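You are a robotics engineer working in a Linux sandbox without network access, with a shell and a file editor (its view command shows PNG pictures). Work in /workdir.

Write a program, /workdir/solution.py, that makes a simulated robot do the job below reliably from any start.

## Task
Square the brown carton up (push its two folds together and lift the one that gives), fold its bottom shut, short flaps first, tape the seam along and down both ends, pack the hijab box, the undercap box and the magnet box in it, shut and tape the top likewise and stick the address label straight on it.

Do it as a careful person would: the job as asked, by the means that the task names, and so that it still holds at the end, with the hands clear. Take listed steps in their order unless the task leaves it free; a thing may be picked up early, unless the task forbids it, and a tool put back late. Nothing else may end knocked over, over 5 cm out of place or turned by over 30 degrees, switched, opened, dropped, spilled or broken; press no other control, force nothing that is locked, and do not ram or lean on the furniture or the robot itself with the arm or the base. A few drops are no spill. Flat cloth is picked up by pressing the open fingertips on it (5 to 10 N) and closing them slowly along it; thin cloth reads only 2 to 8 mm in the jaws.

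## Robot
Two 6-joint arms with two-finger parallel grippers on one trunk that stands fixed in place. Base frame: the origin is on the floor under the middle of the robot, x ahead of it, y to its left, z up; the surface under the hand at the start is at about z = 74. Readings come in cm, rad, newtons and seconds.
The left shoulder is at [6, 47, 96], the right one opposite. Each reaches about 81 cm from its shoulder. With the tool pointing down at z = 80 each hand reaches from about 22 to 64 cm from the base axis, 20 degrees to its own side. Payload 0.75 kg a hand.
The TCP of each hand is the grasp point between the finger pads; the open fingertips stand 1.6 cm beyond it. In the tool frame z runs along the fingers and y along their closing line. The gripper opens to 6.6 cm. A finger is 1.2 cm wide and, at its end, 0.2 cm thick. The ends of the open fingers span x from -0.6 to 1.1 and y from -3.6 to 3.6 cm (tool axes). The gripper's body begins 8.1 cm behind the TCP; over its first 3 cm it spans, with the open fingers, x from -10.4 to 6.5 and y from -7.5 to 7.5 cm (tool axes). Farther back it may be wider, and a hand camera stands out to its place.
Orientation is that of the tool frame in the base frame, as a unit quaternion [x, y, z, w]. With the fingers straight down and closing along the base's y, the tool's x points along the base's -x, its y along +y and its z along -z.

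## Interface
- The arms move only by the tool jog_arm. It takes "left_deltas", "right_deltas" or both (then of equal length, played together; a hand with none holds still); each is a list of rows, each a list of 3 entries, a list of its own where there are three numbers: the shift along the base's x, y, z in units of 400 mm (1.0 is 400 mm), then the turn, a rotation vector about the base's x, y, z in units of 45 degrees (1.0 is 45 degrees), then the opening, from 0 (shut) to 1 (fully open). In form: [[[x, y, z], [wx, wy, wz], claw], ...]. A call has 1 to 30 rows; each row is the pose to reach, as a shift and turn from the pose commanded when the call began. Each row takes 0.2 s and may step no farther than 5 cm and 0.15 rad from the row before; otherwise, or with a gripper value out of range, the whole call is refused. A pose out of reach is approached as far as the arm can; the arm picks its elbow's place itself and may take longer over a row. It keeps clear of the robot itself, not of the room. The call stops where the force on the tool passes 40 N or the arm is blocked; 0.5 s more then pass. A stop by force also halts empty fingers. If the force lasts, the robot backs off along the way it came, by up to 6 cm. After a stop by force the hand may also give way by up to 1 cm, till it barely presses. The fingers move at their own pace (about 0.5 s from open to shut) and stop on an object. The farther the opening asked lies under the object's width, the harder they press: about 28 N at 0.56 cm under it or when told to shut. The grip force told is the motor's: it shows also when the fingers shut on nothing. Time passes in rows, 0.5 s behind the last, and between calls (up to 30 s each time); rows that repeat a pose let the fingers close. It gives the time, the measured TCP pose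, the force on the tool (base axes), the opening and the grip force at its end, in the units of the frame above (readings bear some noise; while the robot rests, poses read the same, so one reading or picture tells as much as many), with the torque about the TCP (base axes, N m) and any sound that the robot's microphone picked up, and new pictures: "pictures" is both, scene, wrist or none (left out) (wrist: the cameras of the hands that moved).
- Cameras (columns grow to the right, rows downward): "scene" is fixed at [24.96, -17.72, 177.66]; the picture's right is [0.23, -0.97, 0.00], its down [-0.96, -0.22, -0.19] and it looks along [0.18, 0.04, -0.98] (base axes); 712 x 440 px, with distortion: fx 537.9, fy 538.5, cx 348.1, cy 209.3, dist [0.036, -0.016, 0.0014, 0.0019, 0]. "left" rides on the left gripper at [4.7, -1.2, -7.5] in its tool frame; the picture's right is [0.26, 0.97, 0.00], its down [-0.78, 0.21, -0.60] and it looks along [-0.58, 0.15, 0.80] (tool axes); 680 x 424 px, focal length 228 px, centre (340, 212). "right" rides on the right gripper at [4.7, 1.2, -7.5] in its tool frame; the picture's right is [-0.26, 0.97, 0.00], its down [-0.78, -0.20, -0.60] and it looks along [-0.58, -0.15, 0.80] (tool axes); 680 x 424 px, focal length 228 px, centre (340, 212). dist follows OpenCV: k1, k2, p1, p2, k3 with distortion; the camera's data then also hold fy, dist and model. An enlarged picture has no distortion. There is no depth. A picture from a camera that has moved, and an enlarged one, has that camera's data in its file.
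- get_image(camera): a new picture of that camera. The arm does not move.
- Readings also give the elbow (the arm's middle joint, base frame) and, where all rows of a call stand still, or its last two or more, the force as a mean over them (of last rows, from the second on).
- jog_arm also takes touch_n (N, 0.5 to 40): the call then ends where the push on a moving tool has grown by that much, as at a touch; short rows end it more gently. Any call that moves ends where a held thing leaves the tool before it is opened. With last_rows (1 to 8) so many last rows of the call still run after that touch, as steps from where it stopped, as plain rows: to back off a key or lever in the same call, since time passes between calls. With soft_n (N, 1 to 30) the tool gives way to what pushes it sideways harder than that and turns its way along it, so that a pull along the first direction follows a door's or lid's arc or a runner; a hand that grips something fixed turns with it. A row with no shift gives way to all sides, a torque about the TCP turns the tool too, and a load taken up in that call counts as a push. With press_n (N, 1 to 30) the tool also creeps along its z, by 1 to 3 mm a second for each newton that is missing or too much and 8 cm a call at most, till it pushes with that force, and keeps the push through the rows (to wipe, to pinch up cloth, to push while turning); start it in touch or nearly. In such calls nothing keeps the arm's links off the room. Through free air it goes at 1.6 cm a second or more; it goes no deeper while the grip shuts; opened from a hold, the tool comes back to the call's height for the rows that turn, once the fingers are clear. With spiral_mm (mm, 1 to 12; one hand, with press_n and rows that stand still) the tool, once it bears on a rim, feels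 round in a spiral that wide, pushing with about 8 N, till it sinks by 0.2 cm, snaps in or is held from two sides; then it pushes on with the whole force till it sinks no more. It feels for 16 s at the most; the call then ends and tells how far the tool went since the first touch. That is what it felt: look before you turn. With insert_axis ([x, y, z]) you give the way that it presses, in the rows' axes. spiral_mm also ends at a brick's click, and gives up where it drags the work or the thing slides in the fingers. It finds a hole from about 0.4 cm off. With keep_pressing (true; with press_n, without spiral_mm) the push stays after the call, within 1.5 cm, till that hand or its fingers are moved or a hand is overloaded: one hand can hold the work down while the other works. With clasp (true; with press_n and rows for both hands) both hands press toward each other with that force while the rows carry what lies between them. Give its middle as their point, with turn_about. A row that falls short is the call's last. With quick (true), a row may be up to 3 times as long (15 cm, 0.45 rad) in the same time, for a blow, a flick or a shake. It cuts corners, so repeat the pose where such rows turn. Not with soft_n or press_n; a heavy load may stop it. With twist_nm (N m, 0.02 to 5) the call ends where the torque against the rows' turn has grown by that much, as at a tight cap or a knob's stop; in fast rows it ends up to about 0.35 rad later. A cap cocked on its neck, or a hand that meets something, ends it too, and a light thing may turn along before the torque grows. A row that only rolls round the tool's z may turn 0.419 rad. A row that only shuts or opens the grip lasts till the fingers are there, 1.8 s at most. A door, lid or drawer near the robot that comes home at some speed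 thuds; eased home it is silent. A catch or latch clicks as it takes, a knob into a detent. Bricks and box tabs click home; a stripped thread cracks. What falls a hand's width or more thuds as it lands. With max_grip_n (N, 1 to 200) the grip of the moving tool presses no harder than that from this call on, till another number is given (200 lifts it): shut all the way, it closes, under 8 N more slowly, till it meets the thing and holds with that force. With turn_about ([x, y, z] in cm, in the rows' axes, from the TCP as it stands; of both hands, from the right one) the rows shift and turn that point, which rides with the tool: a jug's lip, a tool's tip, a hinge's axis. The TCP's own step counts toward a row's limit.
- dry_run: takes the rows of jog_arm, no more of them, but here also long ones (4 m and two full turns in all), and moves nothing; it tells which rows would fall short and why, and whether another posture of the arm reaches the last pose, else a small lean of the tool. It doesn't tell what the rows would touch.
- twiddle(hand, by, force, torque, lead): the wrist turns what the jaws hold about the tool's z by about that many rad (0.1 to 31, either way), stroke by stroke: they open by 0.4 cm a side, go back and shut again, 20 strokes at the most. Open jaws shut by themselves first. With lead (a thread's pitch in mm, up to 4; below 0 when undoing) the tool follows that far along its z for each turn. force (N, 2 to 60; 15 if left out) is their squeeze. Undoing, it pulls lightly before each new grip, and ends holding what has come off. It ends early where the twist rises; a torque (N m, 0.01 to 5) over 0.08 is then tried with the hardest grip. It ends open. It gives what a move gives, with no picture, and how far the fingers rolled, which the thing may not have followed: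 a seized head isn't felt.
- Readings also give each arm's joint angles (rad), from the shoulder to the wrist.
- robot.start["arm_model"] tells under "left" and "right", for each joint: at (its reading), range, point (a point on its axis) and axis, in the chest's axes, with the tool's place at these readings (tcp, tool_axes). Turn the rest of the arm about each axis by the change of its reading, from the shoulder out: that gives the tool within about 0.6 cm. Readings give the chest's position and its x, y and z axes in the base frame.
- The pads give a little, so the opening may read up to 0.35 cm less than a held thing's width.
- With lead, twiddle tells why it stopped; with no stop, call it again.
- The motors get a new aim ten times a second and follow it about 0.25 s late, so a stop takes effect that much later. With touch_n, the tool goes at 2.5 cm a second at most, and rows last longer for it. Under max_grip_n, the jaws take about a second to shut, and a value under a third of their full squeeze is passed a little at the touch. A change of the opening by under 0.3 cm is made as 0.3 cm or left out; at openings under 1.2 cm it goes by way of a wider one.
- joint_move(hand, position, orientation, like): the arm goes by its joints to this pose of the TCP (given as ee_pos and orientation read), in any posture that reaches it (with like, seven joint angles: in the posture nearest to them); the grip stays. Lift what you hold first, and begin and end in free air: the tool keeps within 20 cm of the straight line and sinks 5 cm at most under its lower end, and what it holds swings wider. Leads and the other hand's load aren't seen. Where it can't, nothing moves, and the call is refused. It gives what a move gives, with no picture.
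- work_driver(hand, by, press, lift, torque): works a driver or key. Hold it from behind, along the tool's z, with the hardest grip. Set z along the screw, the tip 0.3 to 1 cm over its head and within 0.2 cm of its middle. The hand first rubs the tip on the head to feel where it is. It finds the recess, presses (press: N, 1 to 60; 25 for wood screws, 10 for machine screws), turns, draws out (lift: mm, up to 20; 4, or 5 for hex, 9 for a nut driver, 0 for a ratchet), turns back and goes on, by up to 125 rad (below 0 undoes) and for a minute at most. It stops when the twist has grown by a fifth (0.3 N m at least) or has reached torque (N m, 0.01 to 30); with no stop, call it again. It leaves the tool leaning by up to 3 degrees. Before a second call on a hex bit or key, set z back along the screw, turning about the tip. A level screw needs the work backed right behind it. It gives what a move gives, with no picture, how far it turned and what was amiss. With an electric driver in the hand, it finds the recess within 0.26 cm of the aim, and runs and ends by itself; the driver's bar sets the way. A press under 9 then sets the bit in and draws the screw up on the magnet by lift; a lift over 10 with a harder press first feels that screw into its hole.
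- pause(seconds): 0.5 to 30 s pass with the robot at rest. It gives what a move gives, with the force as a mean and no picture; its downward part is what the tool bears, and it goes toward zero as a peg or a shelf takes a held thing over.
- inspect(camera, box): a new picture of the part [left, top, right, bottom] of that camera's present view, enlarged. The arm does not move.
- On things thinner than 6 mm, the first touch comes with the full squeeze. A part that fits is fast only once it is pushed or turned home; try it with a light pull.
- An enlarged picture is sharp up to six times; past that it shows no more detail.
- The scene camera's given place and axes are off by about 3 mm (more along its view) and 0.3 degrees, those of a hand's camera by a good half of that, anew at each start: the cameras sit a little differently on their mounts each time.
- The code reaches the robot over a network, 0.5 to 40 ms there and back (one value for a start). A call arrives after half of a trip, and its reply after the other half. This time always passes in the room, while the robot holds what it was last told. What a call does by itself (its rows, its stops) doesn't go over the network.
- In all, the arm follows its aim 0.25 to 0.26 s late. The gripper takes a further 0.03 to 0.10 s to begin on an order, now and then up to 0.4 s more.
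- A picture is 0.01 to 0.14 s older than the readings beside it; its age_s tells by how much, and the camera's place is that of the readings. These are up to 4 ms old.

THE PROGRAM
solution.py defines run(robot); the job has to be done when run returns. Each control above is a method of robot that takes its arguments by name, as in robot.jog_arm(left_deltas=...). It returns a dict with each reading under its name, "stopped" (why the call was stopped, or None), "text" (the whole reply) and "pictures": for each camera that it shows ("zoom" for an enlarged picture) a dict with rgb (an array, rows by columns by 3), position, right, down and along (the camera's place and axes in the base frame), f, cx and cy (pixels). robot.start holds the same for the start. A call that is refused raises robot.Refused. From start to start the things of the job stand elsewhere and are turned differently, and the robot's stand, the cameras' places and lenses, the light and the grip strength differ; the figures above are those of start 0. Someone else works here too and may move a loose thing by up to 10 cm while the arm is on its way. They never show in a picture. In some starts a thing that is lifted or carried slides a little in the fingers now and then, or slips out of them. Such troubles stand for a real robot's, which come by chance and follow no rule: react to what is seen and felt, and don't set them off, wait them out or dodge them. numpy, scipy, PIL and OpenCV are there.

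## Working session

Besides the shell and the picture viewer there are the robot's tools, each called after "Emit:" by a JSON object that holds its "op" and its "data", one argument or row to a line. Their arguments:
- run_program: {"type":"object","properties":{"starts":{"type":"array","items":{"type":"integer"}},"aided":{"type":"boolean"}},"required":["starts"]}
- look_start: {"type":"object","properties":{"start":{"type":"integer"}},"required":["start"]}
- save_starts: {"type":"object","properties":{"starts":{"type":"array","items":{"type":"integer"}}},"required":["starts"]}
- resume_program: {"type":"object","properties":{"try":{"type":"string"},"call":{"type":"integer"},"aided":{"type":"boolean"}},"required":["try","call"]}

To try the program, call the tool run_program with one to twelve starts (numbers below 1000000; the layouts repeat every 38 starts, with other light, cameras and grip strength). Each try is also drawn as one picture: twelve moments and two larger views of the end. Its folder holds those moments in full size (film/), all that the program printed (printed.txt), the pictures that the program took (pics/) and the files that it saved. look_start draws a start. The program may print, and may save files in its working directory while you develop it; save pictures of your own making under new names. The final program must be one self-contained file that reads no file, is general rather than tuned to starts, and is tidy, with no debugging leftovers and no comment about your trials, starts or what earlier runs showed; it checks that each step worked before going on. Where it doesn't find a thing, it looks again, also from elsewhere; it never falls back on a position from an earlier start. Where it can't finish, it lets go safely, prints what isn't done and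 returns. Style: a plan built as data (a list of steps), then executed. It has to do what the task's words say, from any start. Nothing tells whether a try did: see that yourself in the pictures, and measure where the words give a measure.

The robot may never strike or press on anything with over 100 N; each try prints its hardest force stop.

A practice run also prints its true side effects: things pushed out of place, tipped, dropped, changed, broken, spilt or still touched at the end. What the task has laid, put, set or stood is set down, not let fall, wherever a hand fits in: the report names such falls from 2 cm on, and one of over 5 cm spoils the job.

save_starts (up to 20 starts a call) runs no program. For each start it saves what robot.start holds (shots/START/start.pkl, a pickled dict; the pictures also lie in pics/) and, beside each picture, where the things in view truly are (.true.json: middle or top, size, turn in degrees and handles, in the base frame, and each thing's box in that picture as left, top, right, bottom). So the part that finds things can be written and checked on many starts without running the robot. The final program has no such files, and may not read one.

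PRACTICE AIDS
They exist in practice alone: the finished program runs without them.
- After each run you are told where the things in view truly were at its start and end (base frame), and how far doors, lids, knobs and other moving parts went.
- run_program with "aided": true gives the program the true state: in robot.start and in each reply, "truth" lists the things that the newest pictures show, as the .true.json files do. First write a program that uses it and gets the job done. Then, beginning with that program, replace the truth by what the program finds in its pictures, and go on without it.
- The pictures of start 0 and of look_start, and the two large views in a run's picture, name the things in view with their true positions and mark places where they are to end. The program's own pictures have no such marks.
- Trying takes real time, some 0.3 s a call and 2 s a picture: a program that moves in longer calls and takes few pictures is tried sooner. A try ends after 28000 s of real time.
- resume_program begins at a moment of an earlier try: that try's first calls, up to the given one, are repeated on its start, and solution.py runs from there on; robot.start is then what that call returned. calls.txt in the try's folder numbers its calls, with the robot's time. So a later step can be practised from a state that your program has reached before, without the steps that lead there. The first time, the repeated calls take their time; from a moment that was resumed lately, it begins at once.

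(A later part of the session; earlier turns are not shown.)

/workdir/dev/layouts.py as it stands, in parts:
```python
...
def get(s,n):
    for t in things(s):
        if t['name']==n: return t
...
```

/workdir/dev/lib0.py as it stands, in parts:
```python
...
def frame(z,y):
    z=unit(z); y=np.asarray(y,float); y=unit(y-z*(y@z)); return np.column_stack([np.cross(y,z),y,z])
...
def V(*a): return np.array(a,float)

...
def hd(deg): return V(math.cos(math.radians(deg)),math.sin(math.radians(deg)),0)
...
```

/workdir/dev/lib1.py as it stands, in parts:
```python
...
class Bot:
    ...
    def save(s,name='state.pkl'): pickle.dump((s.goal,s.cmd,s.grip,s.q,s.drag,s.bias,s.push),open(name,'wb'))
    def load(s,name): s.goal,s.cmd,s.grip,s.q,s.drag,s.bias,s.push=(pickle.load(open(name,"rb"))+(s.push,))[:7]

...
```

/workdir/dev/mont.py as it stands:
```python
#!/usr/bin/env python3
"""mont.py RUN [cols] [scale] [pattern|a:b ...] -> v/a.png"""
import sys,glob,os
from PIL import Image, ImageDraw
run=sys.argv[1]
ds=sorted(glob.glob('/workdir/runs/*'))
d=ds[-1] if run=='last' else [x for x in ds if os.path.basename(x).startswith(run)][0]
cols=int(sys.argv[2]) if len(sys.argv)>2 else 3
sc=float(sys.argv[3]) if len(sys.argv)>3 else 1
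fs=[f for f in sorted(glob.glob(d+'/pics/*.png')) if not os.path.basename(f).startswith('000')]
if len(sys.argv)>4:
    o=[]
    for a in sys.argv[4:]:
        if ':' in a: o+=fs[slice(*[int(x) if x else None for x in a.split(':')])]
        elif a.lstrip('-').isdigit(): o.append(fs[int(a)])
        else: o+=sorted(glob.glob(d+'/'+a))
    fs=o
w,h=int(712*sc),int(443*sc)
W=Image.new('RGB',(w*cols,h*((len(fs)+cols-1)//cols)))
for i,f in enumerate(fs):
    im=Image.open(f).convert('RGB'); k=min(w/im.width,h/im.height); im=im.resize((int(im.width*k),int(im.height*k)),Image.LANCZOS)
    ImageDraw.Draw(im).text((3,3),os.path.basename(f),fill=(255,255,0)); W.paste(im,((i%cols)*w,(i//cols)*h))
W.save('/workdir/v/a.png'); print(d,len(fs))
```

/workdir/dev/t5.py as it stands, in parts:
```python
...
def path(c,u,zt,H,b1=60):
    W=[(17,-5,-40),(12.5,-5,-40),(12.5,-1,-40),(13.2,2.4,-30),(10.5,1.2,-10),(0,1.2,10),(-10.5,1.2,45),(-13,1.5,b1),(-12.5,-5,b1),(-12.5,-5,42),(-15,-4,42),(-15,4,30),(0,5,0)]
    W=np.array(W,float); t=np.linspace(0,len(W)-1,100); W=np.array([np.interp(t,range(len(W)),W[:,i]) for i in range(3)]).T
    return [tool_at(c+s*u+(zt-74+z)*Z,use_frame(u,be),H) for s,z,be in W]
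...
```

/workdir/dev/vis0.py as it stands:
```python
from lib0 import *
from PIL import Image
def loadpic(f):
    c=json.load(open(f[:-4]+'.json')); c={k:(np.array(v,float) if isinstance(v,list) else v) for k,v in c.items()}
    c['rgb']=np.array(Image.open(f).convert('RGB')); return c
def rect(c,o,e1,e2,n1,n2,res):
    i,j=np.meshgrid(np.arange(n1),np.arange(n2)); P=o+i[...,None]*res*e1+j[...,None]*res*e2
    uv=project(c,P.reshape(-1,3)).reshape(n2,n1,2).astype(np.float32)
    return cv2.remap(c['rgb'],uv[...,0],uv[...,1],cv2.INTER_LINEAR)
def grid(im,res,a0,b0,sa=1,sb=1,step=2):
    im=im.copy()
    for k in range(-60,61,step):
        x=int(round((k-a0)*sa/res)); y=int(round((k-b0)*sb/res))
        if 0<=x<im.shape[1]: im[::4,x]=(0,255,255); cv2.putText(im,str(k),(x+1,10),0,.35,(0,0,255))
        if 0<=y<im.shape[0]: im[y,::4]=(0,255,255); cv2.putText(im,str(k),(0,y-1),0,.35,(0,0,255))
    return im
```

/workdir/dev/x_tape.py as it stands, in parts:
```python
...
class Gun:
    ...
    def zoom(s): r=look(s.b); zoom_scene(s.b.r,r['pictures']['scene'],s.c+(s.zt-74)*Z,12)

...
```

View /workdir/v/a.png

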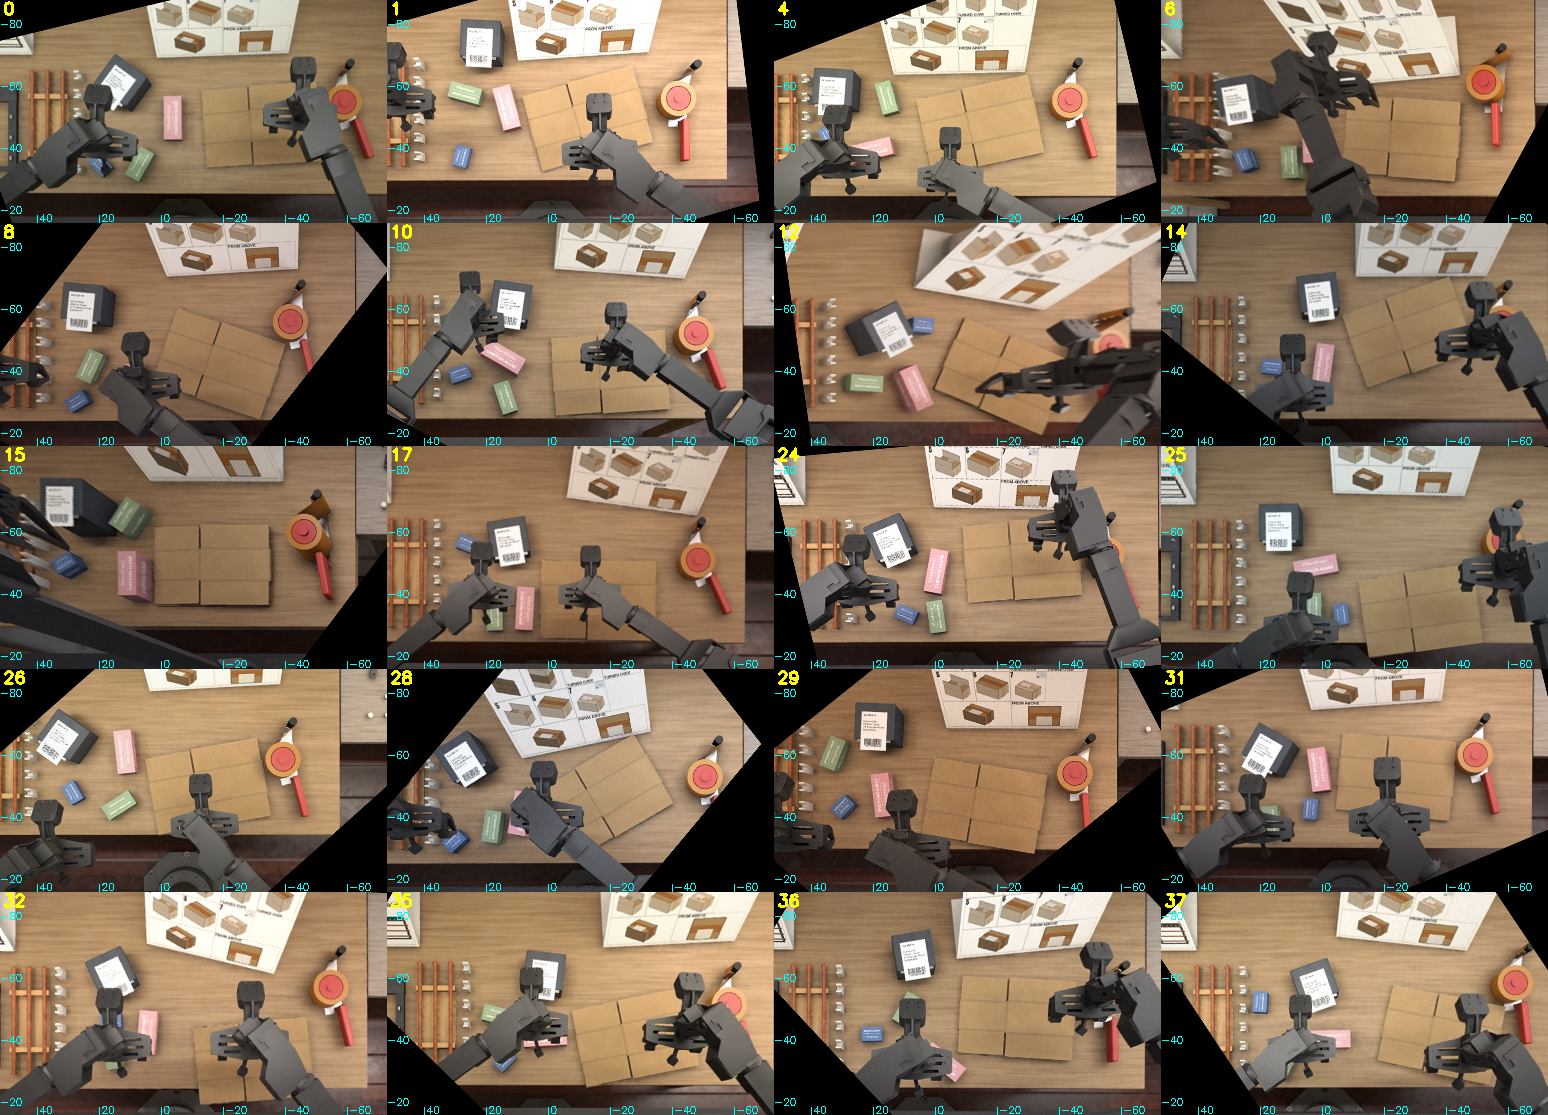

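```bash
cd /workdir; ls runs | tr '\n' ' '; python3 - <<'E'
import sys,glob; sys.path.insert(0,'dev')
from vis0 import *
import pickle
ims=[]
for s in(15,12,6,8):
    ims.append(pickle.load(open(f'shots/{s}/start.pkl','rb'))['pictures']['scene']['rgb'])
print([i.shape for i in ims])
ims=[cv2.resize(i,(712,440)) for i in ims]
Image.fromarray(np.vstack([np.hstack(ims[:2]),np.hstack(ims[2:])])).save('v/a.png')
for f in sorted(glob.glob('runs/066*/pics/*zoom.png'))[:2]+sorted(glob.glob('runs/065*/pics/*zoom.png')): print(Image.open(f).size,{k:v for k,v in json.load(open(f[:-4]+'.json')).items() if k in('f','cx','cy')})
E
```

```text
003_start15 004_start33 005_start4 006_start10 007_start10 008_start10 009_start10 010_start20 011_start22 012_start22 013_start22 014_start22 015_start22 016_start22 017_start22 018_start22 019_start22 020_start22 021_start22 022_start22 023_start22 024_start22 025_start22 026_start22 027_start22 028_start22 029_start22 030_start22 031_start22 032_start22 033_start22 034_start22 035_start22 036_start22 037_start22 038_start22 039_start22 040_start22 041_start22 042_start22 043_start22 044_start22 045_start22 046_start22 047_start22 048_start22 049_start22 050_start22 051_start22 052_start22 053_start22 054_start22 055_start22 056_start22 057_start22 058_start22 059_start22 060_start22 061_start22 062_start22 063_start22 064_start22 065_start22 066_start22 [(440, 712, 3), (440, 712, 3), (440, 712, 3), (440, 712, 3)]
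(712, 443) {'f': 1569.7, 'cx': 721.5, 'cy': 293.8}
(712, 443) {'f': 1603.0, 'cx': 120.9, 'cy': 287.6}
(712, 443) {'f': 1693.8, 'cx': 374.7, 'cy': 686.6}
(712, 443) {'f': 2396.7, 'cx': 996.4, 'cy': 369.6}
(680, 424) {'f': 604.8, 'cx': 321.4, 'cy': 246.4}
(680, 424) {'f': 604.8, 'cx': 263.1, 'cy': 235.8}
(712, 443) {'f': 1569.7, 'cx': 721.5, 'cy': 293.8}
```

View /workdir/v/a.png

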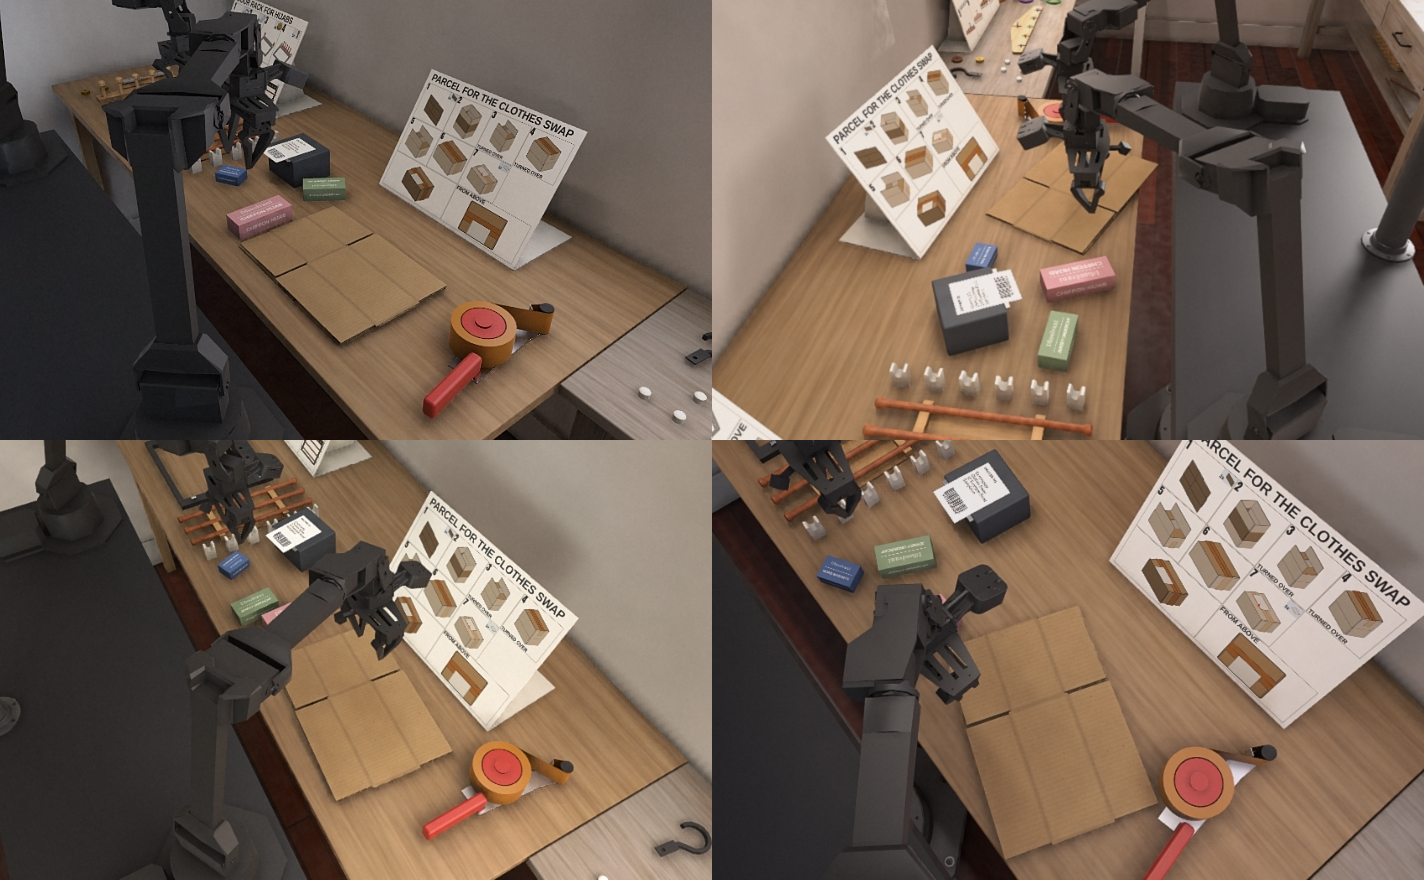

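```bash
cd /workdir; python3 - <<'E'
import sys,glob; sys.path.insert(0,'dev')
from vis0 import *
from layouts import get
import pickle
import matplotlib
E
python3 - <<'E'
import sys,glob; sys.path.insert(0,'/workdir/dev')
from vis0 import *
from layouts import get
import pickle
def lc(a):
    l=np.log(a.astype(float)+4); return np.stack([l[...,0]-l[...,1],l[...,2]-l[...,1],l.mean(-1)],-1)
res={}
for s in range(38):
    c=pickle.load(open(f'/workdir/shots/{s}/start.pkl','rb'))['pictures']['scene']; c={k_:(np.array(v) if isinstance(v,list) else v) for k_,v in c.items()}
    r=rect(c,V(62,20,74),-Y,-X,120,56,.5); L=lc(r).reshape(-1,3); L=L[(L[:,2]>4.2)&(L[:,0]>.05)&(L[:,1]<-.1)]; wood=np.median(L,0); res.setdefault('wood',[]).append(wood)
    for n in('hijab box','undercap box','magnet box','address label','brown carton'):
        t=get(s,n)
        if not t: continue
        u=hd(t['yaw']); v=np.cross(Z,u); sz=t['size']; p=V(*t['centre'])+sz[2]/2*Z
        q=rect(c,p-.42*sz[0]*u-.42*sz[1]*v,u*sz[0]*.84/20,v*sz[1]*.84/20,20,20,1); q=lc(q).reshape(-1,3)-wood
        res.setdefault(n,[]).append(np.median(q,0))
for k,v in res.items():
    v=np.array(v); print(k,len(v)); print(np.percentile(v,[0,15,50,85,100],axis=0).T)
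E
```

```text
wood 38
[[ 0.14  0.18  0.21  0.23  0.29]
 [-0.38 -0.34 -0.3  -0.26 -0.23]
 [ 4.7   4.8   4.92  5.05  5.2 ]]
hijab box 38
[[-0.19 -0.14  0.04  0.06  0.07]
 [ 0.25  0.27  0.3   0.32  0.35]
 [-0.88 -0.35  0.31  0.38  0.42]]
undercap box 38
[[-0.31 -0.3  -0.28 -0.19 -0.16]
 [ 0.06  0.08  0.11  0.26  0.32]
 [-0.93 -0.41  0.08  0.15  0.24]]
magnet box 38
[[-0.4  -0.37 -0.34 -0.2  -0.18]
 [ 0.25  0.32  0.51  0.58  0.62]
 [-0.81 -0.46 -0.11  0.02  0.04]]
address label 38
[[-0.23 -0.22 -0.2  -0.19 -0.18]
 [ 0.24  0.26  0.29  0.31  0.36]
 [-0.61  0.45  0.59  0.65  0.7 ]]
brown carton 32
[[-0.17 -0.    0.01  0.01  0.03]
 [-0.07 -0.07 -0.03 -0.01  0.24]
 [-0.34 -0.1  -0.02  0.01  0.04]]Traceback (most recent call last):
  File "<stdin>", line 5, in <module>
ModuleNotFoundError: No module named 'matplotlib'
```

```bash
cd /workdir; for r in 003 004 005 056 060 061 063; do echo $r $(ls runs/${r}_*/pics | grep png | tr '\n' ' ' | cut -c1-420); done; cat runs/056_start22/solution.py 2>/dev/null | head -30; ls runs/056_start22
```

```text
003 000_left.png 000_right.png 000_scene.png 001_zoom.png 002_zoom.png 003_zoom.png 004_zoom.png 005_zoom.png 006_zoom.png 007_zoom.png
004 000_left.png 000_right.png 000_scene.png 002_scene.png 003_right.png 004_zoom.png 005_right.png 006_zoom.png 007_right.png 009_zoom.png 012_zoom.png 013_zoom.png
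005 000_left.png 000_right.png 000_scene.png 002_left.png 002_right.png 002_scene.png 011_left.png 011_right.png 011_scene.png 012_right.png 012_scene.png 013_scene.png 014_scene.png 015_scene.png 016_scene.png 019_scene.png
056 099_scene.png 104_scene.png 113_scene.png 121_scene.png 131_scene.png 133_scene.png 138_scene.png
060 143_scene.png 164_scene.png 168_scene.png 181_scene.png 185_scene.png 187_scene.png 190_scene.png 194_scene.png 196_scene.png 197_zoom.png
061 199_zoom.png 212_scene.png 214_scene.png 218_scene.png 223_zoom.png 226_zoom.png 228_scene.png
063 231_scene.png 233_scene.png 246_scene.png 253_scene.png 254_scene.png 263_scene.png 265_scene.png 267_scene.png 269_scene.png 271_scene.png 273_scene.png 276_scene.png
import sys; sys.path.insert(0,'/workdir/dev')
from x_work import *
def run(robot):
    robot.start.update(robot.pause(seconds=.5))
    b=Bot(robot)
    for h in HANDS:
        p,R=b.pose(h); p=p+3*Z; b.last=robot.joint_move(hand=h,position=p.tolist(),orientation=Rot.from_matrix(R).as_quat().tolist(),like=b.last[h+'_joint angles']); b.sync(h); b.cmd[h]=b.goal[h]=(p,R)
    home(b); r=look(b); show(r); c,u=standing(r)
    shift(b,c,u,V(40,-9,74),hd(-52),86)
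    H=flipped(7,-3.4); take_gun2(b,V(59.9,-46.1,76.9),10,H); c,u=standing(look(b)); print(c,u)
    p,R=tool_at(c+20*u+15*Z,use_frame(u,-35),H); q=min(branches('right',p,R),key=lambda q:q[4]); print(b.q['right'],q)
    transit(b,{'right':q},turn=.1); b.report(['right']); b.bias['right']=SAG.copy(); zt=91.85
    gstate(b,H,91.85); b.save(); del LOG[:]
    P=[(20,-6,-45),(20,-2,-45),(18,2,-45),(18,2,-30),(18,2,0),(18,2,20),(22,2,45),(22,-3,45)]
    for s,z,be in P+P[-2::-1]:
        carry(b,H,[(c+s*u+(zt-74+z)*Z,use_frame(u,be),0*Z)],speed=1.2,turn=.06); b.play({'right':[()]})
    pickle.dump(LOG,open('log.pkl','wb'))
calls.txt
film
film.png
log.pkl
pics
printed.txt
solution.py
state.pkl
```

```bash
cd /workdir; python3 dev/mont.py 004 3 0.7 'pics/*zoom.png' '../061_start22/pics/22[36]_zoom.png' '../056_start22/pics/138_scene.png' '../060_start22/pics/143_scene.png'
```

```text
/workdir/runs/004_start33 9
```

View /workdir/v/a.png

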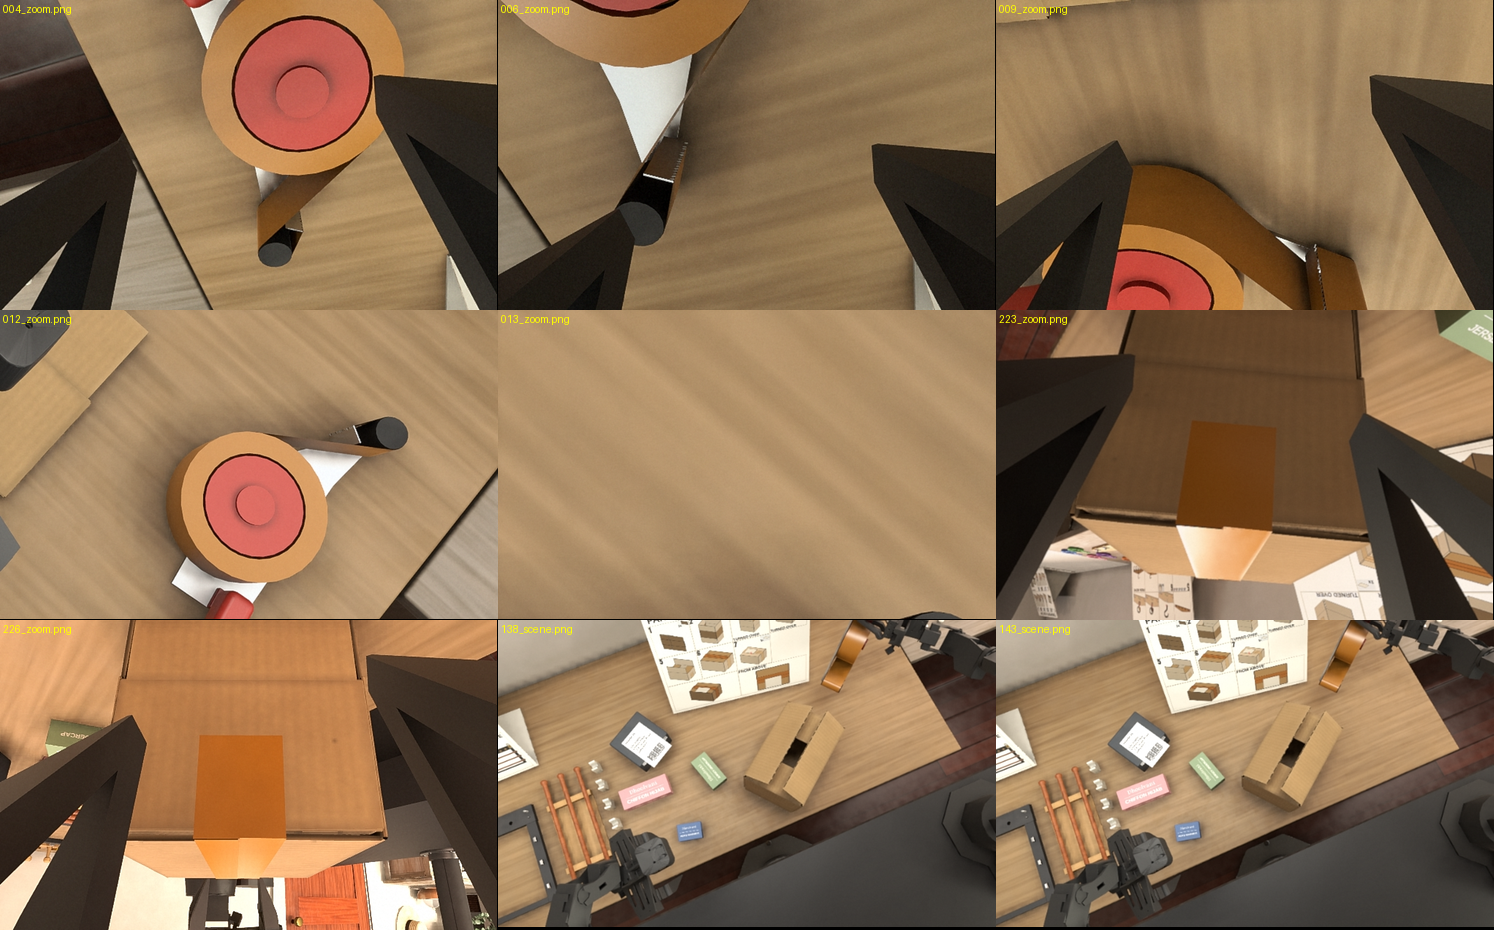

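```bash
mkdir -p /workdir/src; cd /workdir/src; cat > 10_geometry.py <<'E'
"""Makes up a carton, packs three boxes in it, tapes it shut and labels it.

The job is the list PLAN at the end of this file. Lengths are in cm, forces in newtons, and
angles in degrees except for joint angles. Everything is in the robot's base frame.
"""
import itertools
import math
from collections import namedtuple

import cv2
import numpy as np
from scipy import ndimage
from scipy.spatial.transform import Rotation

# --------------------------------------------------------------------------------------------
# Geometry
# --------------------------------------------------------------------------------------------

X, Y, Z = np.eye(3)
ZERO = np.zeros(3)
TABLE = 74.0


class Trouble(Exception):
    """A step did not go as planned."""


def vec(*values):
    return np.array(values, float)


def norm(v):
    return float(np.linalg.norm(v))


def unit(v):
    return np.asarray(v, float) / norm(v)


def sin_cos(degrees):
    return math.sin(math.radians(degrees)), math.cos(math.radians(degrees))


def heading(degrees):
    sin, cos = sin_cos(degrees)
    return vec(cos, sin, 0)


def bearing(v):
    return math.degrees(math.atan2(v[1], v[0]))


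def wrap(angle, period=360):
    return (angle + period / 2) % period - period / 2


def matrix(rotation_vector):
    return Rotation.from_rotvec(rotation_vector).as_matrix()


def rotvec(R):
    return Rotation.from_matrix(R).as_rotvec()


def turn(axis, degrees):
    return matrix(unit(axis) * math.radians(degrees))


def lean(direction, tilt, roll=0):
    """Tool axes with the fingers tilted from straight down toward a level direction.

    Without roll the fingers close across that direction and the camera hangs below them.
    """
    sin, cos = sin_cos(tilt)
    z, y = sin * direction - cos * Z, np.cross(Z, direction)
    return np.column_stack([np.cross(y, z), y, z]) @ turn(Z, roll)


class Place(namedtuple('Place', 'x y yaw')):
    """Where a thing stands on the table. Its length lies along u, and n points across it."""

    @property
    def u(self):
        return heading(self.yaw)

    @property
    def n(self):
        return heading(self.yaw + 90)

    @property
    def axes(self):
        return np.column_stack([self.u, self.n, Z])

    def at(self, along=0.0, across=0.0, up=0.0):
        return vec(self.x, self.y, TABLE) + self.axes @ (along, across, up)

    def world(self, points):
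        return self.at() + np.asarray(points) @ self.axes.T

    def local(self, points):
        return (np.asarray(points) - self.at()) @ self.axes

    def shifted(self, along=0.0, across=0.0):
        return Place(*self.at(along, across)[:2], self.yaw)

    def toward(self, other, share):
        return Place(*(a + (b - a) * share for a, b in zip(self, other)))

    def near(self, other, distance, angle, period=180):
        return (norm(self.at() - other.at()) <= distance
                and abs(wrap(self.yaw - other.yaw, period)) <= angle)


E
cat > 30_sight.py <<'E'
# --------------------------------------------------------------------------------------------
# Pictures
# --------------------------------------------------------------------------------------------

# A tint is (log red/green, log blue/green). Pictures are balanced to give wood and card this one.
WOOD_TINT = vec(0.20, -0.29)

# Hue is the bearing of the tint, depth its length, and light the log brightness over the wood's.
Colour = namedtuple('Colour', 'hue spread depth light')
WOOD = Colour(-55, 20, (0.17, 0.75), (-1.0, 0.5))
PINK = Colour(3, 27, (0.11, 0.55), (-0.7, 1.0))
GREEN = Colour(-118, 35, (0.09, 0.70), (-1.0, 0.8))
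BLUE = Colour(122, 35, (0.15, 1.00), (-1.0, 0.8))
RED = Colour(-3, 22, (0.52, 2.50), (-1.0, 0.6))
AMBER = Colour(-58, 16, (0.56, 3.00), (-1.6, 0.5))
WHITE = Colour(0, 360, (-1.0, 0.16), (0.27, 2.0))

EDGE_BINS = 16


def between(values, low, high, soft):
    """1 well inside the range, 0 well outside it, and a ramp of that width at its ends."""
    return np.clip(np.minimum(values - low, high - values) / soft + 0.5, 0, 1)


class View:
    """A picture together with its camera."""

    def __init__(self, picture, balance=None):
        self.eye = np.array(picture['position'], float)
        self.axes = np.array([picture[axis] for axis in ('right', 'down', 'along')], float)
        self.focal = vec(picture['f'], picture.get('fy') or picture['f'])
        self.centre = vec(picture['cx'], picture['cy'])
        self.lens = picture.get('dist')
        self.rgb = np.asarray(picture['rgb'])
        self.size = vec(*self.rgb.shape[1::-1])
        self.log = np.log(cv2.GaussianBlur(self.rgb.astype(np.float32), (0, 0), 0.8) + 4)
        tint = self.log[..., [0, 2]] - self.log[..., 1:2]
        light = self.log.mean(axis=2)
        self.balance = balance or self._wood(tint, light)
        tint = tint + (WOOD_TINT - self.balance[0]).astype(np.float32)
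        self.hue = np.degrees(np.arctan2(tint[..., 1], tint[..., 0]))
        self.depth = np.hypot(tint[..., 0], tint[..., 1])
        self.light = light - self.balance[1]

    @staticmethod
    def _wood(tint, light):
        wood = (np.abs(tint - WOOD_TINT).max(axis=2) < 0.17) & (light > 4.2)
        if wood.mean() < 0.03:
            return WOOD_TINT, 4.9
        return np.median(tint[wood], axis=0), float(np.median(light[wood]))

    def project(self, points):
        seen = (np.asarray(points) - self.eye) @ self.axes.T
        depth = np.maximum(seen[..., 2], 1e-3)
        x, y = seen[..., 0] / depth, seen[..., 1] / depth
        if self.lens is not None:
            k1, k2, p1, p2, k3 = self.lens
            r2 = np.minimum(x * x + y * y, 1.5)
            gain = 1 + r2 * (k1 + r2 * (k2 + r2 * k3))
            x, y = (x * gain + 2 * p1 * x * y + p2 * (r2 + 2 * x * x),
                    y * gain + 2 * p2 * x * y + p1 * (r2 + 2 * y * y))
        return np.stack([x, y], axis=-1) * self.focal + self.centre

    def scale(self, point):
        """Pixels to the cm at a point."""
        return self.focal[0] / max((point - self.eye) @ self.axes[2], 3.0)

    def inside(self, pixels):
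        return ((pixels >= 0) & (pixels <= self.size - 1)).all(axis=-1)

    def sample(self, image, points, outside=0.0):
        pixels = self.project(points)
        values = ndimage.map_coordinates(image, [pixels[..., 1], pixels[..., 0]], order=1)
        return np.where(self.inside(pixels), values, outside)

    def likeness(self, colour):
        """How well each pixel has that colour, from 0 to 1."""
        return (between(wrap(self.hue - colour.hue), -colour.spread, colour.spread, 10)
                * between(self.depth, *colour.depth, 0.05)
                * between(self.light, *colour.light, 0.12)).astype(np.float32)

    def robot(self):
        """The dark grey pixels, which may be the robot hiding something."""
        return ((self.light < -0.4) & (self.depth < 0.2) | (self.light < -1.3)).astype(np.float32)

    def share(self, colour, points):
        """The share of these points that show that colour, of those that can be seen.

        Also gives the share that can be seen.
        """
        seen = self.sample(self.robot(), points, outside=1.0) < 0.3
        like = self.sample(self.likeness(colour), points) > 0.5
        return (like & seen).sum() / max(seen.sum(), 1), seen.mean()


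def grid(along, across, up, step=0.5):
    """Points that fill a level rectangle."""
    a, b = np.meshgrid(*(np.linspace(low, high, 1 + max(1, round((high - low) / step)))
                         for low, high in (along, across)), indexing='ij')
    return np.stack([a, b, np.full(a.shape, float(up))], axis=-1)


def plate(start, end, reach):
    """The four corners of a face that reaches out from the line between two points."""
    return np.array([start, end, np.add(end, reach), np.add(start, reach)], float)


def slab(along, across, up):
    return plate((along[0], across[0], up), (along[1], across[0], up), (across[1] - across[0]) * Y)


def sides(face, drop):
    return [plate(a, b, -drop * Z) for a, b in zip(face, np.roll(face, -1, axis=0))]


def cuboid(size, foot=0.0):
    length, width, height = size
    top = slab((-length / 2, length / 2), (-width / 2, width / 2), foot + height)
    return [top] + sides(top, height)


def ring(centre, radius):
    return np.array([centre + radius * heading(angle) for angle in range(0, 360, 15)])


def hidden(points, eye, faces):
    """Which points lie behind one of the four-cornered faces."""
    rays = eye - points
    rays = rays / np.linalg.norm(rays, axis=-1, keepdims=True)
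    behind = np.zeros(points.shape[:-1], bool)
    for face in faces:
        if len(face) == 4:
            a, b = face[1] - face[0], face[3] - face[0]
            a, b, across = np.linalg.inv(np.column_stack([a, b, unit(np.cross(a, b))]))
            way = (face[0] - points) @ across / (rays @ across + 1e-9)
            hit = points + way[..., None] * rays - face[0]
            behind |= (way > 0.5) & (np.abs(hit @ a - 0.5) < 0.5) & (np.abs(hit @ b - 0.5) < 0.5)
    return behind


def outline(faces, eye, count=320):
    """Points along the edges of the faces that the eye sees, and the edges' directions there."""
    edges = [(a, b) for face in faces for a, b in zip(face, np.roll(face, -1, axis=0))]
    edges = list({tuple(np.round(a + b, 1)): (a, b) for a, b in edges if norm(b - a) > 0}.values())
    step = sum(norm(b - a) for a, b in edges) / count
    points, directions = [], []
    for a, b in edges:
        number = max(1, round(norm(b - a) / step))
        points += [a + (b - a) * (i + 0.5) / number for i in range(number)]
        directions += [unit(b - a)] * number
    points, directions = np.array(points), np.array(directions)
    seen = ~hidden(points, eye, faces)
    return points[seen], directions[seen]


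class Edges:
    """The edges in a view, sorted by direction, for fitting shapes to them.

    With a colour, only the rim of what has that colour counts.
    """

    def __init__(self, view, colour=None):
        self.view = view
        image, level = (view.likeness(colour)[..., None], 0.05) if colour else (view.log, 0.02)
        gy, gx = (ndimage.gaussian_filter(image, (1, 1, 0), order=order)
                  for order in ((1, 0, 0), (0, 1, 0)))
        xx, xy, yy = (cv2.GaussianBlur((a * b).mean(axis=2), (0, 0), 1.0)
                      for a, b in ((gx, gx), (gx, gy), (gy, gy)))
        maps = []
        for index in range(EDGE_BINS):
            sin, cos = sin_cos(index * 180 / EDGE_BINS)
            along = np.maximum(cos * cos * xx + 2 * sin * cos * xy + sin * sin * yy, 0)
            strength = np.maximum(np.sqrt(np.maximum(xx + yy - along, 0)) - 2 * np.sqrt(along), 0)
            maps.append(strength / (strength + level))
        self.maps = {0: np.array(maps)}

    def _widened(self, pixels):
        if pixels not in self.maps:
            kernel = np.ones((2 * pixels + 1,) * 2, np.uint8)
            self.maps[pixels] = np.array([
                cv2.GaussianBlur(cv2.dilate(image, kernel), (0, 0), pixels / 2)
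                for image in self.maps[0]])
        return self.maps[pixels]

    def match(self, points, directions, shifts=ZERO[None], slack=0):
        """The mean edge strength along an outline, for each of its shifts."""
        way = self.view.project(points + 0.1 * directions) - self.view.project(points)
        bins = np.round(np.arctan2(way[:, 1], way[:, 0]) / np.pi * EDGE_BINS).astype(int)
        pixels = np.round(self.view.project(points + shifts[:, None])).astype(int)
        inside = self.view.inside(pixels)
        pixels[~inside] = 0
        found = self._widened(slack)[bins % EDGE_BINS, pixels[..., 1], pixels[..., 0]]
        return (found * inside).mean(axis=1)

    def score(self, faces, place, slack=1):
        points, directions = outline(faces, place.local(self.view.eye))
        return float(self.match(place.world(points), directions @ place.axes.T, slack=slack)[0])

    def _search(self, faces, guess, reach, swing, step, keep):
        points, directions = outline(faces, guess.local(self.view.eye), 160 if keep > 1 else 400)
        turn_step = math.degrees(step / np.hypot(points[:, 0], points[:, 1]).max())
        offsets, turns = (np.arange(-round(span / each), round(span / each) + 1) * each
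                          for span, each in ((reach, step), (swing, turn_step)))
        shifts = np.array([(a, b, 0) for a in offsets for b in offsets])
        slack = int(0.55 * step * self.view.scale(guess.at()))
        places = [guess._replace(yaw=guess.yaw + angle) for angle in turns]
        scores = np.array([self.match(p.world(points), directions @ p.axes.T, shifts, slack)
                           for p in places]).reshape(len(turns), len(offsets), len(offsets))
        peaks = np.argwhere(scores == ndimage.maximum_filter(scores, 3))
        peaks = sorted(map(tuple, peaks), key=lambda peak: -scores[peak])[:keep]
        return [Place(guess.x + offsets[a], guess.y + offsets[b], places[t].yaw)
                for t, a, b in peaks], turn_step

    def fit(self, faces, guess, reach, swing):
        """The best place for a shape within reach of a guess, and how well it fits there."""
        first = max(0.4, reach / 22)
        places, first_turn = self._search(faces, guess, reach, swing, first, keep=6)
        found = []
        for place in places:
            step, turn_step = first, first_turn
            while step > 0.07:
                (place,), turn_step = self._search(faces, place, 1.2 * step,
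                                                   1.2 * turn_step * (swing > 0), step / 2.5, 1)
                step /= 2.5
            found.append((self.score(faces, place), place))
        score, place = max(found)
        return place, score


E
cat > 35_things.py <<'E'
# --------------------------------------------------------------------------------------------
# The things of the job
# --------------------------------------------------------------------------------------------

Box = namedtuple('Box', 'name size colour')
HIJAB = Box('hijab box', (13.5, 5.5, 3.8), PINK)
UNDERCAP = Box('undercap box', (10.0, 5.0, 3.4), GREEN)
MAGNET = Box('magnet box', (6.5, 4.5, 2.6), BLUE)
BOXES = (HIJAB, UNDERCAP, MAGNET)

LABEL_SIZE = (11.4, 7.6)
FEEDER_HEIGHT = 7.5

# The carton's place is the middle of the wall that it lies on, or else of its footprint.
LENGTH, WIDTH, HEIGHT, FLAP = 22.0, 15.0, 10.1, 7.6
END, SIDE = 11.3, 7.7
TUBE = HEIGHT / 2 + FLAP

# The tape gun lies on its side, its length along u. Heights are from its middle plane.
GUN_MIDDLE = 2.9
GUN_ROLL = vec(3.9, 0.7, 0)
GUN_ROLLER = vec(14.2, -5.0, 0)


def flat_carton():
    folds = (-LENGTH / 2, WIDTH - LENGTH / 2, LENGTH / 2 + WIDTH)
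    return [slab(along, across, 0.9 + 0.2 * (along[0] > 0))
            for along in zip(folds, folds[1:])
            for across in ((-TUBE, -HEIGHT / 2), (-HEIGHT / 2, HEIGHT / 2), (HEIGHT / 2, TUBE))]


def lying_gun():
    """The outline of the gun's red parts, the handle and the hub."""
    handle = slab((-15.3, -2.3), (-3.3, -0.3), GUN_MIDDLE + 0.8)
    return [handle, ring(GUN_ROLL + (GUN_MIDDLE + 2.6) * Z, 3.6)]


def label_face(up):
    length, width = LABEL_SIZE
    return [slab((-length / 2, length / 2), (-width / 2, width / 2), up)]


E
cd /workdir; cat > dev/load.py <<'E'
import glob,pickle,json,sys
import numpy as np
np.set_printoptions(precision=2, suppress=True, linewidth=160)
for _f in sorted(glob.glob('/workdir/src/[0-9]*.py')): exec(compile(open(_f).read(),_f,'exec'))
from PIL import Image
sys.path.insert(0,'/workdir/dev')
from layouts import get
def start(s): return pickle.load(open(f'/workdir/shots/{s}/start.pkl','rb'))
def pic(f):
    c=json.load(open(f[:-4]+'.json')); c['rgb']=np.array(Image.open(f).convert('RGB')); return c
def draw(im,view,faces,place,col=(0,255,255),k=1):
    p,_=outline(faces,place.local(view.eye),300)
    for u,v in view.project(place.world(p))*k:
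        if 0<=u<im.shape[1]-1 and 0<=v<im.shape[0]-1: im[int(v+.5),int(u+.5)]=col
def sheet(ims,cols,size=None,f='/workdir/v/a.png'):
    size=size or ims[0].shape[1::-1]; ims=[cv2.resize(i if i.ndim==3 else np.dstack([i]*3),size,interpolation=cv2.INTER_AREA) for i in ims]
    ims+=[0*ims[0]]*(-len(ims)%cols); Image.fromarray(np.vstack([np.hstack(ims[i:i+cols]) for i in range(0,len(ims),cols)])).save(f)
E
cat > dev/t10.py <<'E'
from load import *
ims=[]
for s in(15,12,6,8,29,1):
    v=View(start(s)['pictures']['scene']); im=np.zeros_like(v.rgb)
    for c,col in((WOOD,(90,70,40)),(PINK,(255,150,200)),(GREEN,(0,255,0)),(BLUE,(0,80,255)),(RED,(255,0,0)),(AMBER,(255,160,0)),(WHITE,(255,255,255))):
        im[v.likeness(c)>.5]=col
    im[v.robot()>.5]=(40,40,70); ims.append(im)
sheet(ims,3,(534,330))
E
cd dev; python3 t10.py
```

```text
(no output)
```

View /workdir/v/a.png

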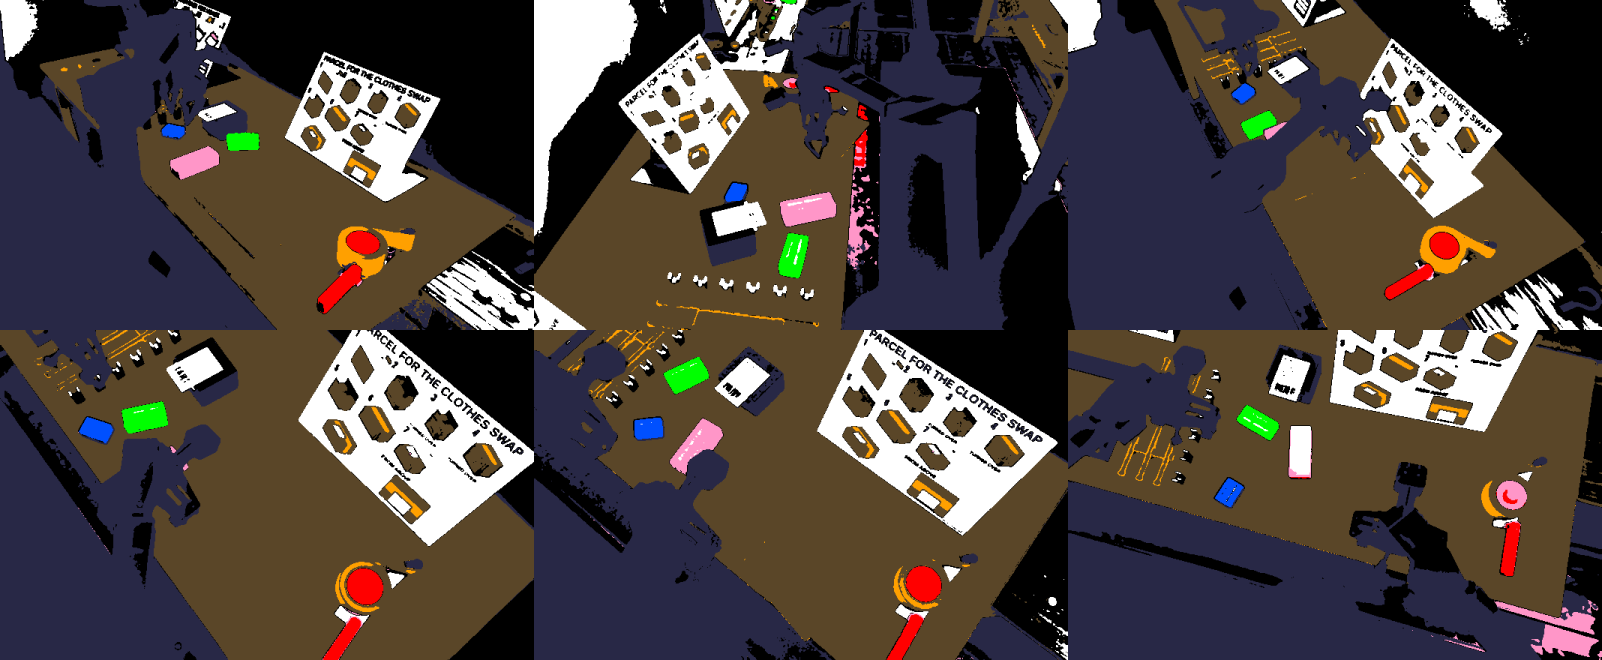

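```bash
cd /workdir/dev; cat > t11.py <<'E'
from load import *
rows=[]; ims=[]
for s in range(38):
    st=start(s)
    for cam in('scene','left'):
        v=View(st['pictures'][cam])
        t=get(s,'hijab box'); P=Place(*t['centre'][:2],t['yaw']); pts=P.world(grid((-5,5),(-1.5,1.5),3.8))
        ok=v.sample(v.robot(),pts,1)<.1
        if ok.mean()<.7: continue
        rgb=[np.median(v.sample(v.rgb[...,i].astype(float),pts)[ok]) for i in range(3)]
        rows.append((cam,np.array(rgb),np.median(v.sample(v.hue,pts)[ok]),np.median(v.sample(v.depth,pts)[ok]),s,v.balance))
        if cam=='left': ims.append(v.rgb)
for cam in('scene','left'):
  for r in sorted([r for r in rows if r[0]==cam],key=lambda r:r[1][1])[::2]: print(r[0],r[1].round(),round(r[2]),round(r[3],2),r[4],r[5][0],round(r[5][1],2))
sheet(ims[:6],3,(453,283))
E
python3 t11.py
```

```text
scene [107. 105. 103.] -49 0.04 36 [ 0.21 -0.28] 4.86
scene [177. 134. 134.] -5 0.21 3 [ 0.22 -0.27] 4.77
scene [186. 144. 143.] -2 0.26 20 [ 0.22 -0.29] 4.72
scene [217. 150. 144.] -1 0.25 29 [ 0.29 -0.33] 4.78
scene [208. 158. 158.] -4 0.24 5 [ 0.22 -0.28] 4.82
scene [203. 163. 169.] -3 0.22 14 [ 0.18 -0.25] 4.7
scene [232. 170. 165.] -2 0.26 23 [ 0.23 -0.31] 4.87
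scene [223. 172. 176.] -2 0.24 11 [ 0.21 -0.26] 4.86
scene [232. 180. 188.] -4 0.23 18 [ 0.21 -0.25] 4.85
scene [238. 186. 190.] -2 0.22 31 [ 0.22 -0.26] 4.92
scene [247. 187. 185.] -3 0.21 32 [ 0.23 -0.29] 4.95
scene [241. 188. 182.] 0 0.21 21 [ 0.23 -0.32] 4.86
scene [248. 192. 187.] -6 0.2 34 [ 0.24 -0.29] 4.92
scene [230. 198. 195.] -3 0.1 22 [ 0.21 -0.31] 4.99
scene [253. 203. 196.] -1 0.18 2 [ 0.21 -0.33] 4.93
scene [253. 217. 214.] -7 0.15 13 [ 0.2  -0.28] 4.99
left [47. 39. 30.] -48 0.25 0 [ 0.2  -0.31] 4.9
left [198. 146. 141.] 0 0.26 20 [ 0.24 -0.32] 4.74
left [213. 160. 167.] -2 0.28 3 [ 0.2  -0.25] 4.92
left [221. 166. 168.] -1 0.28 5 [ 0.21 -0.28] 4.89
left [232. 172. 175.] 3 0.24 15 [ 0.23 -0.29] 4.79
left [224. 173. 172.] 5 0.2 11 [ 0.22 -0.31] 4.84
left [223. 182. 181.] 3 0.2 12 [ 0.2  -0.31] 4.87
left [240. 188. 187.] 6 0.18 29 [ 0.21 -0.31] 4.91
left [247. 189. 187.] 7 0.25 17 [ 0.24 -0.33] 4.93
left [245. 191. 191.] 4 0.2 10 [ 0.21 -0.3 ] 4.87
left [240. 192. 206.] -5 0.23 28 [ 0.19 -0.22] 4.89
left [245. 197. 197.] -3 0.18 31 [ 0.23 -0.28] 4.88
left [252. 197. 190.] 2 0.19 25 [ 0.23 -0.33] 4.96
left [249. 204. 210.] -3 0.2 14 [ 0.17 -0.26] 4.94
left [254. 209. 204.] 5 0.17 33 [ 0.19 -0.32] 5.11
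left [248. 217. 220.] -5 0.17 9 [ 0.16 -0.26] 5.03
left [252. 218. 216.] 7 0.16 16 [ 0.19 -0.32] 5.0
left [252. 223. 215.] 4 0.11 21 [ 0.2  -0.33] 4.99
left [254. 254. 254.] 160 0.03 1 [ 0.23 -0.3 ] 5.17
```

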